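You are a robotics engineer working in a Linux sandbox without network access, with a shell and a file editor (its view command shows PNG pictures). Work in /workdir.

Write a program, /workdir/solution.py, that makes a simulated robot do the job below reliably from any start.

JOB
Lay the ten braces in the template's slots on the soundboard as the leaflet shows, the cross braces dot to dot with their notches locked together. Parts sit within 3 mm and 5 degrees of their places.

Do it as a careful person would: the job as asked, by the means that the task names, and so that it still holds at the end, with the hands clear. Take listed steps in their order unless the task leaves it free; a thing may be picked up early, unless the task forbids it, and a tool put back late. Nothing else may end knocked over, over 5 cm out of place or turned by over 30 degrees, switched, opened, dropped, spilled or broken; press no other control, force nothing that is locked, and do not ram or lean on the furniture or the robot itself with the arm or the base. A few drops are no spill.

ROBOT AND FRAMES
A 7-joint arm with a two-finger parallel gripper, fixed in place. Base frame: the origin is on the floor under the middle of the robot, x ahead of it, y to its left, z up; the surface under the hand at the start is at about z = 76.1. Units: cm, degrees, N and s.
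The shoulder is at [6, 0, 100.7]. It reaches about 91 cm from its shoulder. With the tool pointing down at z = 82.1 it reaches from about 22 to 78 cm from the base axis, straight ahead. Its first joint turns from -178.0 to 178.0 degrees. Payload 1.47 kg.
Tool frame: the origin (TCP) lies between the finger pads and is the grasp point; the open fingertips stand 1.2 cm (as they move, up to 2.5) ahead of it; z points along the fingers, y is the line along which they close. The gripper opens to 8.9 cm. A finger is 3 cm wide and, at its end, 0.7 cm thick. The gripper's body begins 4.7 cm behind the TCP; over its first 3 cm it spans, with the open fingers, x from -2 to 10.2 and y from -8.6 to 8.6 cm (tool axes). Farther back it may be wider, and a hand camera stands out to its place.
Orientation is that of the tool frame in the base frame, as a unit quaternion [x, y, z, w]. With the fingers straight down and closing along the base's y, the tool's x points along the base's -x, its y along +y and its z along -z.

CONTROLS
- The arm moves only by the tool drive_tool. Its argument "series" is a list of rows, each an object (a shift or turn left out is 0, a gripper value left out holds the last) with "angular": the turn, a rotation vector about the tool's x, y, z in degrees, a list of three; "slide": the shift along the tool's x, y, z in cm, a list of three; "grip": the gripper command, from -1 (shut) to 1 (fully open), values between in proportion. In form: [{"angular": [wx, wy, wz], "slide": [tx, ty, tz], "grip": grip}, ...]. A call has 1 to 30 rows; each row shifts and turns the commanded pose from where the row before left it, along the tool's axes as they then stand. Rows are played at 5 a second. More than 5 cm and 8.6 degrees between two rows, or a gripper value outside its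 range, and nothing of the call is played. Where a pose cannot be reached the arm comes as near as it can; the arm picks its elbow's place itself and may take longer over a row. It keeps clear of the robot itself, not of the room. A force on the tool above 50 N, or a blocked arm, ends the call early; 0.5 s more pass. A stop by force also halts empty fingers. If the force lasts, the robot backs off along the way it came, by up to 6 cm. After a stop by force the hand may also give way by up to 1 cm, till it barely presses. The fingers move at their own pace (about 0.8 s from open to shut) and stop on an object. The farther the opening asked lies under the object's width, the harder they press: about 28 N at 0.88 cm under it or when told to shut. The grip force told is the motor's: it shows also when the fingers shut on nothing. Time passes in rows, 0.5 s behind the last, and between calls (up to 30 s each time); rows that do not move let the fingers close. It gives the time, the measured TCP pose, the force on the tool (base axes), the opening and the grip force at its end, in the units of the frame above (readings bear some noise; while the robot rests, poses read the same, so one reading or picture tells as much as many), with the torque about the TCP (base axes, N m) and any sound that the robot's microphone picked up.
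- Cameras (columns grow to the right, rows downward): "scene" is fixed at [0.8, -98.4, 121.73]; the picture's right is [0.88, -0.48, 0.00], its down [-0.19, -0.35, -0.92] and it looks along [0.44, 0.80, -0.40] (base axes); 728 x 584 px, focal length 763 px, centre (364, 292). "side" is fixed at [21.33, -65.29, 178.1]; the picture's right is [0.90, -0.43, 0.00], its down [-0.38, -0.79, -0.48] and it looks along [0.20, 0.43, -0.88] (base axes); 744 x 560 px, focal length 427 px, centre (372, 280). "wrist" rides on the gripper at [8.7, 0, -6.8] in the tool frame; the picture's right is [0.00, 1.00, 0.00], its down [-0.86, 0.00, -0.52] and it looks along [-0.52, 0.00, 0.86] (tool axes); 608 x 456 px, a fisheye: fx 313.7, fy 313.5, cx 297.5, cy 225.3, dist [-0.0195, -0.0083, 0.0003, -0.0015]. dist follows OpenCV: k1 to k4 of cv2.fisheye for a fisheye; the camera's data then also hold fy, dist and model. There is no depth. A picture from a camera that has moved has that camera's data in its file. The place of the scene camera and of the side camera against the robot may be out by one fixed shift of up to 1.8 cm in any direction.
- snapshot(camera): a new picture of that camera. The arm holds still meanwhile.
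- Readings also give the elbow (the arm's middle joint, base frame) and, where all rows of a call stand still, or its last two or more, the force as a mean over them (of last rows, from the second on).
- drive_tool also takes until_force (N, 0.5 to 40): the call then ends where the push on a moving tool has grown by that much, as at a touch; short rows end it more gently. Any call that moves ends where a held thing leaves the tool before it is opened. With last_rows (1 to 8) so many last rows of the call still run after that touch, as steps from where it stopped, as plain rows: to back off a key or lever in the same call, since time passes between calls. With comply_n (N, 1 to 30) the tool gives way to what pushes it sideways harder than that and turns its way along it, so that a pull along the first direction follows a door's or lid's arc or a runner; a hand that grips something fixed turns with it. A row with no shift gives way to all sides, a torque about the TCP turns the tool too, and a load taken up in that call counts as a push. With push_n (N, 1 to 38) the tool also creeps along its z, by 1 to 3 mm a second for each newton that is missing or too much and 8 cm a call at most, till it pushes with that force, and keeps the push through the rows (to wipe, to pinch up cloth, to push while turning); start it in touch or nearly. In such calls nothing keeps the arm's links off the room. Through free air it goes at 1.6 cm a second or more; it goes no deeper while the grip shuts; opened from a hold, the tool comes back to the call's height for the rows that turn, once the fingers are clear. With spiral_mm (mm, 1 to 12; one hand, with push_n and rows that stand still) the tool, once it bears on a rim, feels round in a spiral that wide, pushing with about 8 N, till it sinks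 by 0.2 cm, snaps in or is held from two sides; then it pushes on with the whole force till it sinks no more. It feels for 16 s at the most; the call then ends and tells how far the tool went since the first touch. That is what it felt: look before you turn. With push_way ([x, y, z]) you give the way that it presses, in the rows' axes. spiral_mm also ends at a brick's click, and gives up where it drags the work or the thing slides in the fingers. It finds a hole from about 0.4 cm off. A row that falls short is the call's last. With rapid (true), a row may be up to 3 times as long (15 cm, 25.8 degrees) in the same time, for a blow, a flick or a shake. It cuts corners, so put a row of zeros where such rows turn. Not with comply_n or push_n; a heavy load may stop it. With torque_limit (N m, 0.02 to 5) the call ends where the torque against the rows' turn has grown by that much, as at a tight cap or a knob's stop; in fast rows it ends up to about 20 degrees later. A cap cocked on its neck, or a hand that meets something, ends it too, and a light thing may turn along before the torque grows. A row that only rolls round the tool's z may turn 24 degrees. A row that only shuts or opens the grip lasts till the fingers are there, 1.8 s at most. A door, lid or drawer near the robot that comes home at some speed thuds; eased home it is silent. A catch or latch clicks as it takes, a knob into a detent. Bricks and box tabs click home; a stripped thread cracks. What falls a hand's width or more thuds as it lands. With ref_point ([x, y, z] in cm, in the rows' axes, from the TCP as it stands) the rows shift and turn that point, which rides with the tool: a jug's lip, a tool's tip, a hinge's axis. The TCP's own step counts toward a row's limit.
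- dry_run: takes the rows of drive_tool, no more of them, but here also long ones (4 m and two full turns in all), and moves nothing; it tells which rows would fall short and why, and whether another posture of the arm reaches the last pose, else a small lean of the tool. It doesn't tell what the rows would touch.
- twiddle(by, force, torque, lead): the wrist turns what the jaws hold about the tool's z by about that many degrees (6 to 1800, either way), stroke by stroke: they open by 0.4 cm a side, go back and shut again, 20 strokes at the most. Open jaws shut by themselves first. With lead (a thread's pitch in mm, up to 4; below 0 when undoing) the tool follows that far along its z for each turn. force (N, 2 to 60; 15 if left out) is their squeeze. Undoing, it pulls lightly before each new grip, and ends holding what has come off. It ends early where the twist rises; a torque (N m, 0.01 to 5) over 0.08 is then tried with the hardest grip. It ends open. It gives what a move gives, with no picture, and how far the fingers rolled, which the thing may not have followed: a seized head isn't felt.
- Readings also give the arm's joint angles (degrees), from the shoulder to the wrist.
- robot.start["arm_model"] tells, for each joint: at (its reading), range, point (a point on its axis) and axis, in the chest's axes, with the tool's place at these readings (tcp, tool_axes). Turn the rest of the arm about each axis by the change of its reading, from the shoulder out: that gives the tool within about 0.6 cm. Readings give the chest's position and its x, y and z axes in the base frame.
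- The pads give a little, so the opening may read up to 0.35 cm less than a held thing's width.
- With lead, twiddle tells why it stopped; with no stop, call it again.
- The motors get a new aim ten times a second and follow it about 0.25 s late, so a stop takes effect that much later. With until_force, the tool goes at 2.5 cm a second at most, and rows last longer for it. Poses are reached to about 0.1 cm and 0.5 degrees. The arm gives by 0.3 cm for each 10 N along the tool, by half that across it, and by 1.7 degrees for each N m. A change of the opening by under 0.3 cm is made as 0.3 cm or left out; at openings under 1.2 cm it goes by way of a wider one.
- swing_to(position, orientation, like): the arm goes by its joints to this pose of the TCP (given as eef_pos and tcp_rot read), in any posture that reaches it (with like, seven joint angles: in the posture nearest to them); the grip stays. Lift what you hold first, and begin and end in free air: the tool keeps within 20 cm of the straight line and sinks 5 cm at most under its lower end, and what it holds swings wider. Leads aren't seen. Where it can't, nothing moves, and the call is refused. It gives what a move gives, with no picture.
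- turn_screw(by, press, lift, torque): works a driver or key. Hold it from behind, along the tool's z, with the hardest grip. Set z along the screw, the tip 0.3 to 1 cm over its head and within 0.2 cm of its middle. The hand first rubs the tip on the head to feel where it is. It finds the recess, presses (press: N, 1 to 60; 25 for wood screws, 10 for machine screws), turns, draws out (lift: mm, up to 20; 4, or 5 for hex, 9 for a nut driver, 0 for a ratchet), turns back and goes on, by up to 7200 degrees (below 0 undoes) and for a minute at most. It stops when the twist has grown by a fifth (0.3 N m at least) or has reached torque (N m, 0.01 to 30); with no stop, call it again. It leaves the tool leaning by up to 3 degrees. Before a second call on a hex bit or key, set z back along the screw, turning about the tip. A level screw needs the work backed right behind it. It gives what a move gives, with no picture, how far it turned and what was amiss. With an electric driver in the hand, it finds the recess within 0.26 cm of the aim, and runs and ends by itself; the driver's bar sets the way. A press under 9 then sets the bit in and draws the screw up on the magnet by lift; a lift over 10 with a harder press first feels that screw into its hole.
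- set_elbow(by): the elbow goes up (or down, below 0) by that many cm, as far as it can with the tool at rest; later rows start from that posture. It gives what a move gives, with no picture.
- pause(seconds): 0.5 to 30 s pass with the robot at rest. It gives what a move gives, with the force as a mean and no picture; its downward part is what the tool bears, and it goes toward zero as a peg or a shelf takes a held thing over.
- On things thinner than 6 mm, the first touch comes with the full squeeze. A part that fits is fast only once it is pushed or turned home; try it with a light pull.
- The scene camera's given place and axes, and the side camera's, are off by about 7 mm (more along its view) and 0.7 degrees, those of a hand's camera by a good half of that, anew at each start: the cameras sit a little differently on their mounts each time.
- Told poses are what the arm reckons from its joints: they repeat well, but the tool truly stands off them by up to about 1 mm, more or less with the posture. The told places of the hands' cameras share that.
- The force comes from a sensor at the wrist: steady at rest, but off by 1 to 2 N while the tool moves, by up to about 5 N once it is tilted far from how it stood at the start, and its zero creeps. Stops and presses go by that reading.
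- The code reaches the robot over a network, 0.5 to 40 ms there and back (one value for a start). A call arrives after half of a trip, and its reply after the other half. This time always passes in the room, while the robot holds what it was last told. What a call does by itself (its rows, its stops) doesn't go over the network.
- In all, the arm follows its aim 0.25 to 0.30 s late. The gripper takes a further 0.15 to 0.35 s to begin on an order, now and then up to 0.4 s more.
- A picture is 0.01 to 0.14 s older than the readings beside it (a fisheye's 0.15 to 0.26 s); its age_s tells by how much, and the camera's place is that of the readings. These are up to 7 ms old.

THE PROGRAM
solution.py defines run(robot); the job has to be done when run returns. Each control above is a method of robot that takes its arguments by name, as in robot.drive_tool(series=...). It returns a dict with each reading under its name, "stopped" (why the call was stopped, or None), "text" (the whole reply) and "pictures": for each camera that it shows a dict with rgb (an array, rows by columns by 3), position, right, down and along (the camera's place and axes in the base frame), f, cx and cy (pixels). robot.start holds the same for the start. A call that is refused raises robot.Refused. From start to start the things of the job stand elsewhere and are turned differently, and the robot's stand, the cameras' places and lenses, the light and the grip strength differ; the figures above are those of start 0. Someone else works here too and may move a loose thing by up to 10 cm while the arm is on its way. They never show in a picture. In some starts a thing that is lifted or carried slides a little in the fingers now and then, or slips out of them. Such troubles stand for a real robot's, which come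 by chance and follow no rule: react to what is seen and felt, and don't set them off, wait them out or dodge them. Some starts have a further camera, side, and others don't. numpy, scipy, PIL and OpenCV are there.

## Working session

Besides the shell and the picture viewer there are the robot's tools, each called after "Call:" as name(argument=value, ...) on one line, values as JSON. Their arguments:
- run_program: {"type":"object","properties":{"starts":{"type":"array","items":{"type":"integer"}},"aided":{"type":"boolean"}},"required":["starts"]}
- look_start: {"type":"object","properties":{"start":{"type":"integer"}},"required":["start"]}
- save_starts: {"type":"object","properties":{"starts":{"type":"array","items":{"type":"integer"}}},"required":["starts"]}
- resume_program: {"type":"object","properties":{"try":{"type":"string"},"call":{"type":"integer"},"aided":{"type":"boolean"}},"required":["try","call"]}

Start 0 reads:
time_s: 0.0
eef_pos: [42.73, -9.58, 109.18]
tcp_rot: [0.0, 1.0, 0.0, 0.001]
ft_force: [0.0, 0.0, 0.0]
wrist_torque: [0.0, 0.0, 0.0]
finger_gap: 8.88
finger_force: 0.1
joint angles: [-34.9, -20.1, 16.5, 115.6, 5.7, 83.6, 160.0]
elbow: [2.49, 4.3, 129.88]
chest position: [0.02, 0.01, 100.7]
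chest axes: [[1.0, -0.0002, 0.0], [0.0002, 1.0, 0.0], [0.0, 0.0, 1.0]]
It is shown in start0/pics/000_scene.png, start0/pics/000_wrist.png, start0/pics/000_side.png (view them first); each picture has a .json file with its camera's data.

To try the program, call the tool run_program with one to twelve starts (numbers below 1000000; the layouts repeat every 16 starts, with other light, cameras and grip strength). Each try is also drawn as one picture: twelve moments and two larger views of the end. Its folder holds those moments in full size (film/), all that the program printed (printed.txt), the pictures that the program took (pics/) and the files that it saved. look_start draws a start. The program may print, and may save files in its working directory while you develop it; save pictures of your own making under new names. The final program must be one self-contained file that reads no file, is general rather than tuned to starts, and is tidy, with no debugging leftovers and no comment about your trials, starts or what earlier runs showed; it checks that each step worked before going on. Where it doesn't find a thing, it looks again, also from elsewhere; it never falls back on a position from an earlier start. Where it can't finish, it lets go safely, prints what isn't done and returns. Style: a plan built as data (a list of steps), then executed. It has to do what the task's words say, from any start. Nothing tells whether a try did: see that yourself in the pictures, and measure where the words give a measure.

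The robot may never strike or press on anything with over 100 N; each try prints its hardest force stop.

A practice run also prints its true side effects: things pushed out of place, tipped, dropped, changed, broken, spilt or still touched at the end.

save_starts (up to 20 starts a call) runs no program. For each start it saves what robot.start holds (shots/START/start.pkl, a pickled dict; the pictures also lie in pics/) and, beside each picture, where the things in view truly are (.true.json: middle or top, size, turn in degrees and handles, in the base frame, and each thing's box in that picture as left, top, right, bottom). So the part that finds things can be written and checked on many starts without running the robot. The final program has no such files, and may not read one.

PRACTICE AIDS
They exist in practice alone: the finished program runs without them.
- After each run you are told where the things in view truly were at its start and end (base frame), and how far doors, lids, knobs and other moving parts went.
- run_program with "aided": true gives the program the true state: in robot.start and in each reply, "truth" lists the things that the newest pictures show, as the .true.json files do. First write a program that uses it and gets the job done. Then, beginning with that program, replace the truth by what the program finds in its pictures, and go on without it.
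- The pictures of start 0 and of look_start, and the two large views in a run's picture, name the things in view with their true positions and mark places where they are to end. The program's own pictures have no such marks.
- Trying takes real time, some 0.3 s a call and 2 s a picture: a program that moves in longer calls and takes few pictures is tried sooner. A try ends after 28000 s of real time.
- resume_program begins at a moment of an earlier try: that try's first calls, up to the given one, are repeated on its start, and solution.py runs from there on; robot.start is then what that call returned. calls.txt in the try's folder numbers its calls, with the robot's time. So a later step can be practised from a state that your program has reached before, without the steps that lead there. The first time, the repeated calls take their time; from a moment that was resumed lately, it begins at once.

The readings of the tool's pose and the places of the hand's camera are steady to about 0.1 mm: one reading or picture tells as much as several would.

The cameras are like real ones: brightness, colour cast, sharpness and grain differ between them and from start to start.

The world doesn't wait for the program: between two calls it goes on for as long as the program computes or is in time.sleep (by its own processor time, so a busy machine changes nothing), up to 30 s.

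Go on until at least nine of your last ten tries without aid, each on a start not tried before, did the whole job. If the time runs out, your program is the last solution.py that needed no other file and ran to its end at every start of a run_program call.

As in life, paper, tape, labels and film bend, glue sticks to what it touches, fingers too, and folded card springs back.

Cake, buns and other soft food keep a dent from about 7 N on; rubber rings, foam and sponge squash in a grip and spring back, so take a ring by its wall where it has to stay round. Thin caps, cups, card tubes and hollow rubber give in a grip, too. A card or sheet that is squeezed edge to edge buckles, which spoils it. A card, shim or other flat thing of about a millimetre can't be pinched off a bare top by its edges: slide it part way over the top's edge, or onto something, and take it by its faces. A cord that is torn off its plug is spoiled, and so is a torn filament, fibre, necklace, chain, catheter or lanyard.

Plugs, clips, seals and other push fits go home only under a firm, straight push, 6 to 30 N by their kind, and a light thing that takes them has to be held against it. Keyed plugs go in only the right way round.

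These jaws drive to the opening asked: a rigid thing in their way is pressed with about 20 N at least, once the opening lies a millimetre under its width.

```bash
cd /workdir; ls -laR . | head -50; for f in start0/pics/*.json; do echo $f; cat $f; echo; done; python3 -V; nproc; free -g
```

```text
.:
total 16
drwxr-xr-x  4 agent agent 4096 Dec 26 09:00 .
drwxr-xr-x 22 root  root  4096 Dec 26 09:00 ..
drwxr-xr-x  2 agent agent 4096 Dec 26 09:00 pics
drwxr-xr-x  3 agent agent 4096 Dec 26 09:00 start0

./pics:
total 8
drwxr-xr-x 2 agent agent 4096 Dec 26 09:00 .
drwxr-xr-x 4 agent agent 4096 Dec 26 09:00 ..

./start0:
total 12
drwxr-xr-x 3 agent agent 4096 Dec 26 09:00 .
drwxr-xr-x 4 agent agent 4096 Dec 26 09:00 ..
drwxr-xr-x 2 agent agent 4096 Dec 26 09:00 pics

./start0/pics:
total 1564
drwxr-xr-x 2 agent agent   4096 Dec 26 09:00 .
drwxr-xr-x 3 agent agent   4096 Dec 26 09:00 ..
-rw-r--r-- 1 agent agent    193 Jan  1  1970 000_scene.json
-rw-r--r-- 1 agent agent 542384 Jan  1  1970 000_scene.png
-rw-r--r-- 1 agent agent    195 Jan  1  1970 000_side.json
-rw-r--r-- 1 agent agent 587477 Jan  1  1970 000_side.png
-rw-r--r-- 1 agent agent    273 Jan  1  1970 000_wrist.json
-rw-r--r-- 1 agent agent 446340 Jan  1  1970 000_wrist.png
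start0/pics/000_scene.json
{"position": [0.8, -98.4, 121.73], "right": [0.8781, -0.4785, 0.0], "down": [-0.1927, -0.3537, -0.9153], "along": [0.438, 0.8037, -0.4028], "f": 763.3, "cx": 364.0, "cy": 292.0, "age_s": 0.069}
start0/pics/000_side.json
{"position": [21.33, -65.29, 178.1], "right": [0.9041, -0.4274, 0.0], "down": [-0.3752, -0.7937, -0.4787], "along": [0.2046, 0.4328, -0.878], "f": 427.4, "cx": 372.0, "cy": 280.0, "age_s": 0.073}
start0/pics/000_wrist.json
{"position": [34.06, -9.53, 115.91], "right": [0.0016, 1.0, -0.0011], "down": [0.8559, -0.0009, 0.5172], "along": [0.5172, -0.0018, -0.8559], "f": 313.7, "cx": 297.5, "cy": 225.3, "fy": 313.5, "dist": [-0.0195, -0.0083, 0.0003, -0.0015], "model": "fisheye", "age_s": 0.213}
Python 3.13.15
2
               total        used        free      shared  buff/cache   available
Mem:               3           0           3           0           0           3
Swap:              0           0           0
```

View /workdir/start0/pics/000_scene.png

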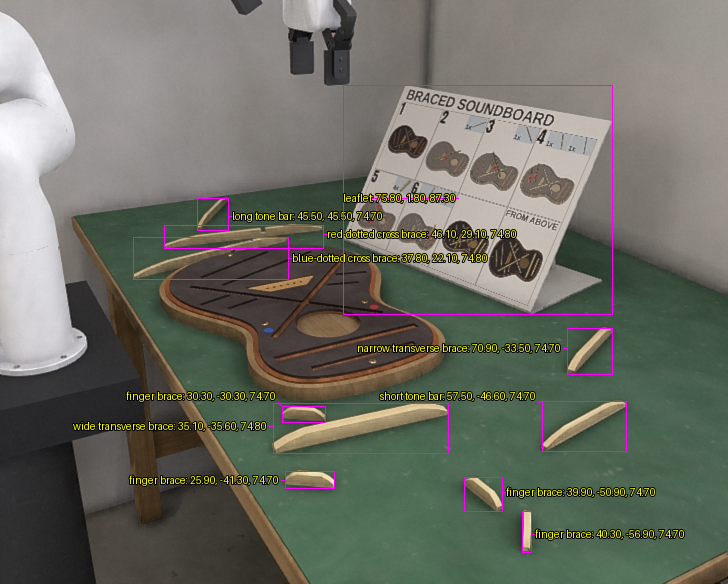

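View /workdir/start0/pics/000_wrist.png

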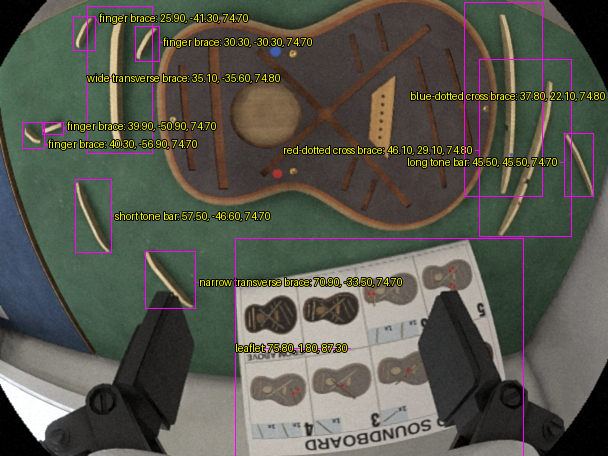

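View /workdir/start0/pics/000_side.png

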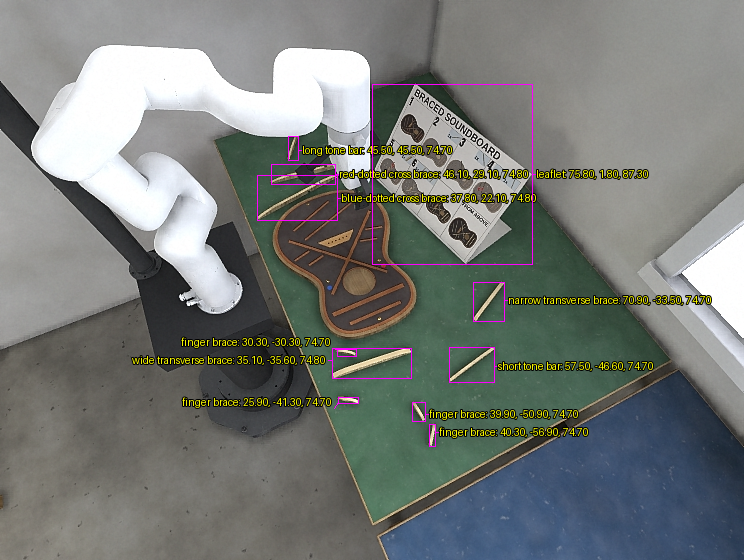

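Call:
save_starts(starts=[0,1,2,3,4,5,6,7,8,9,10,11,12,13,14,15])

```text
shots/0: start.pkl, pics/000_scene.true.json, pics/000_wrist.true.json, pics/000_side.true.json
shots/1: start.pkl, pics/000_scene.true.json, pics/000_wrist.true.json, pics/000_side.true.json
shots/2: start.pkl, pics/000_scene.true.json, pics/000_wrist.true.json, pics/000_side.true.json
shots/3: start.pkl, pics/000_scene.true.json, pics/000_wrist.true.json, pics/000_side.true.json
shots/4: start.pkl, pics/000_scene.true.json, pics/000_wrist.true.json, pics/000_side.true.json
shots/5: start.pkl, pics/000_scene.true.json, pics/000_wrist.true.json, pics/000_side.true.json
shots/6: start.pkl, pics/000_scene.true.json, pics/000_wrist.true.json, pics/000_side.true.json
shots/7: start.pkl, pics/000_scene.true.json, pics/000_wrist.true.json, pics/000_side.true.json
shots/8: start.pkl, pics/000_scene.true.json, pics/000_wrist.true.json, pics/000_side.true.json
shots/9: start.pkl, pics/000_scene.true.json, pics/000_wrist.true.json, pics/000_side.true.json
shots/10: start.pkl, pics/000_scene.true.json, pics/000_wrist.true.json, pics/000_side.true.json
shots/11: start.pkl, pics/000_scene.true.json, pics/000_wrist.true.json, pics/000_side.true.json
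shots/12: start.pkl, pics/000_scene.true.json, pics/000_wrist.true.json, pics/000_side.true.json
shots/13: start.pkl, pics/000_scene.true.json, pics/000_wrist.true.json, pics/000_side.true.json
shots/14: start.pkl, pics/000_scene.true.json, pics/000_wrist.true.json, pics/000_side.true.json
shots/15: start.pkl, pics/000_scene.true.json, pics/000_wrist.true.json, pics/000_side.true.json
```

```bash
cd /workdir; ls -la shots/0 shots/0/pics; cat shots/0/pics/000_scene.true.json; echo; python3 -c "
import pickle
d=pickle.load(open('shots/0/start.pkl','rb'))
for k,v in d.items():
    if k=='pictures':
        for c,p in v.items(): print(c,{a:(b if a!='rgb' else b.shape) for a,b in p.items()})
    else: print(k,v)
"; pip list 2>/dev/null
```

```text
shots/0:
total 3296
drwxr-xr-x  3 agent agent    4096 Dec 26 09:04 .
drwxr-xr-x 18 agent agent    4096 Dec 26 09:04 ..
drwxr-xr-x  2 agent agent    4096 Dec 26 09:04 pics
-rw-r--r--  1 agent agent 3360286 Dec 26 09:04 start.pkl

shots/0/pics:
total 1600
drwxr-xr-x 2 agent agent   4096 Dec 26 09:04 .
drwxr-xr-x 3 agent agent   4096 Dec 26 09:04 ..
-rw-r--r-- 1 agent agent    193 Jan  1  1970 000_scene.json
-rw-r--r-- 1 agent agent 550286 Jan  1  1970 000_scene.png
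-rw-r--r-- 1 agent agent   1868 Jan  1  1970 000_scene.true.json
-rw-r--r-- 1 agent agent    195 Jan  1  1970 000_side.json
-rw-r--r-- 1 agent agent 597197 Jan  1  1970 000_side.png
-rw-r--r-- 1 agent agent   1868 Jan  1  1970 000_side.true.json
-rw-r--r-- 1 agent agent    273 Jan  1  1970 000_wrist.json
-rw-r--r-- 1 agent agent 451840 Jan  1  1970 000_wrist.png
-rw-r--r-- 1 agent agent   1852 Jan  1  1970 000_wrist.true.json
{"time_s": 0.0, "things": [{"name": "red-dotted cross brace", "centre": [46.1, 29.1, 74.8], "size": [29.5, 0.8, 1.6], "yaw": -7.0, "tilt": 0, "foot_top_z": [74.0, 75.6], "box": [164, 225, 323, 248]}, {"name": "blue-dotted cross brace", "centre": [37.8, 22.1, 74.8], "size": [29.5, 0.8, 1.6], "yaw": 10.0, "tilt": 0, "foot_top_z": [74.0, 75.6], "box": [133, 237, 288, 279]}, {"name": "long tone bar", "centre": [45.5, 45.5, 74.7], "size": [19.1, 0.7, 1.4], "yaw": 54.0, "tilt": 0, "foot_top_z": [74.0, 75.4], "box": [197, 198, 228, 230]}, {"name": "short tone bar", "centre": [57.5, -46.6, 74.7], "size": [14.4, 0.7, 1.4], "yaw": -170.0, "tilt": 0, "foot_top_z": [74.0, 75.4], "box": [542, 401, 626, 451]}, {"name": "wide transverse brace", "centre": [35.1, -35.6, 74.8], "size": [20.4, 1.2, 1.7], "yaw": -7.0, "tilt": 0, "foot_top_z": [74.0, 75.7], "box": [273, 403, 448, 453]}, {"name": "narrow transverse brace", "centre": [70.9, -33.5, 74.7], "size": [14.4, 0.9, 1.5], "yaw": 26.0, "tilt": 0, "foot_top_z": [74.0, 75.5], "box": [567, 328, 612, 374]}, {"name": "finger brace", "centre": [40.3, -56.9, 74.7], "size": [4.8, 0.7, 1.4], "yaw": 50.0, "tilt": 0, "foot_top_z": [74.0, 75.3], "box": [522, 511, 531, 552]}, {"name": "finger brace", "centre": [25.9, -41.3, 74.7], "size": [4.8, 0.7, 1.4], "yaw": 145.0, "tilt": 0, "foot_top_z": [74.0, 75.3], "box": [285, 471, 334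, 488]}, {"name": "finger brace", "centre": [39.9, -50.9, 74.7], "size": [4.8, 0.7, 1.4], "yaw": 95.0, "tilt": 0, "foot_top_z": [74.0, 75.3], "box": [464, 477, 502, 511]}, {"name": "finger brace", "centre": [30.3, -30.3, 74.7], "size": [4.8, 0.7, 1.4], "yaw": -36.0, "tilt": 0, "foot_top_z": [74.0, 75.3], "box": [282, 406, 325, 422]}, {"name": "leaflet", "centre": [75.8, 1.8, 87.3], "size": [42.0, 19.3, 26.5], "yaw": -77.0, "tilt": 0, "foot_top_z": [74.0, 100.5], "box": [343, 85, 612, 314]}]}
stopped None
text time_s: 0.0
eef_pos: [42.73, -9.58, 109.18]
tcp_rot: [0.0, 1.0, 0.0, 0.001]
ft_force: [0.0, 0.0, 0.0]
wrist_torque: [0.0, 0.0, 0.0]
finger_gap: 8.88
finger_force: 0.1
joint angles: [-34.9, -20.1, 16.5, 115.6, 5.7, 83.6, 160.0]
elbow: [2.49, 4.3, 129.88]
chest position: [0.02, 0.01, 100.7]
chest axes: [[1.0, -0.0002, 0.0], [0.0002, 1.0, 0.0], [0.0, 0.0, 1.0]]
time_s 0.0
eef_pos [42.73, -9.58, 109.18]
tcp_rot [0.0, 1.0, 0.0, 0.001]
ft_force [0.0, 0.0, 0.0]
wrist_torque [0.0, 0.0, 0.0]
finger_gap 8.88
finger_force 0.1
joint angles [-34.9, -20.1, 16.5, 115.6, 5.7, 83.6, 160.0]
elbow [2.49, 4.3, 129.88]
chest position [0.02, 0.01, 100.7]
chest axes [[1.0, -0.0002, 0.0], [0.0002, 1.0, 0.0], [0.0, 0.0, 1.0]]
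scene {'position': array([  0.8 , -98.4 , 121.73]), 'right': array([ 0.8781, -0.4785,  0.    ]), 'down': array([-0.1927, -0.3537, -0.9153]), 'along': array([ 0.438 ,  0.8037, -0.4028]), 'f': 763.3, 'cx': 364.0, 'cy': 292.0, 'age_s': 0.069, 'rgb': (584, 728, 3)}
wrist {'position': array([ 34.06,  -9.53, 115.91]), 'right': array([ 0.0016,  1.    , -0.0011]), 'down': array([ 0.8559, -0.0009,  0.5172]), 'along': array([ 0.5172, -0.0018, -0.8559]), 'f': 313.7, 'cx': 297.5, 'cy': 225.3, 'fy': 313.5, 'dist': array([-0.0195, -0.0083,  0.0003, -0.0015]), 'model': 'fisheye', 'age_s': 0.213, 'rgb': (456, 608, 3)}
side {'position': array([ 21.33, -65.29, 178.1 ]), 'right': array([ 0.9041, -0.4274,  0.    ]), 'down': array([-0.3752, -0.7937, -0.4787]), 'along': array([ 0.2046,  0.4328, -0.878 ]), 'f': 427.4, 'cx': 372.0, 'cy': 280.0, 'age_s': 0.073, 'rgb': (560, 744, 3)}
arm_model {'at': [-34.9, -20.06, 16.47, 115.65, 5.65, 83.57, 160.03], 'range': [[-175.0, 175.0], [-116.0, 118.0], [-175.0, 175.0], [-3.0, 181.0], [-175.0, 175.0], [-95.0, 178.0], [-175.0, 175.0]], 'point': [[6.0, 0.0, 0.0], [6.0, 0.0, 0.0], [-2.24, 5.75, 27.52], [2.49, 4.26, 29.25], [35.53, -6.96, 33.15], [35.53, -6.96, 33.15], [42.7, -9.56, 23.46]], 'axis': [[0.0, 0.0, 1.0], [0.5722, 0.8201, 0.0], [-0.2813, 0.1963, 0.9393], [0.3303, 0.9389, -0.0972], [0.934, -0.34, -0.1101], [0.3421, 0.9397, 0.0007], [0.002, -0.0001, -1.0]], 'slides': [False, False, False, False, False, False, False], 'tcp': [42.73, -9.56, 8.48], 'tool_axes': [[-1.0, 0.0006, -0.002], [0.0006, 1.0, -0.0001], [0.002, -0.0001, -1.0]]}
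```

```bash
cd /workdir; python3 -c "
import numpy, scipy, cv2, PIL; print(numpy.__version__, scipy.__version__, cv2.__version__, PIL.__version__)
from PIL import Image
im=Image.open('shots/0/pics/000_scene.png').crop((335,75,625,325)); im.resize((1450,1250),Image.LANCZOS).save('/tmp/a.png')
im=Image.open('shots/0/pics/000_wrist.png').crop((130,0,560,260)); im.resize((1720,1040),Image.LANCZOS).save('/tmp/b.png')
for k,c in enumerate(['wrist','scene']):
  W=Image.new('RGB',(4*480,4*380))
  for i in range(16):
    W.paste(Image.open(f'shots/{i}/pics/000_{c}.png').resize((480,380)),((i%4)*480,(i//4)*380))
  W.save(f'/tmp/m_{c}.png')
"; python3 -c "import matplotlib" ; python3 -c "import numba"; python3 -c "import torch"; which gcc
```

```text
2.3.5 1.16.1 4.12.0 12.3.0Traceback (most recent call last):
  File "<string>", line 1, in <module>
    import matplotlib
ModuleNotFoundError: No module named 'matplotlib'
Traceback (most recent call last):
  File "<string>", line 1, in <module>
    import numba
ModuleNotFoundError: No module named 'numba'
Traceback (most recent call last):
  File "<string>", line 1, in <module>
    import torch
ModuleNotFoundError: No module named 'torch'
which: no gcc in (/usr/local/sbin:/usr/local/bin:/usr/sbin:/usr/bin:/sbin:/bin)
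```

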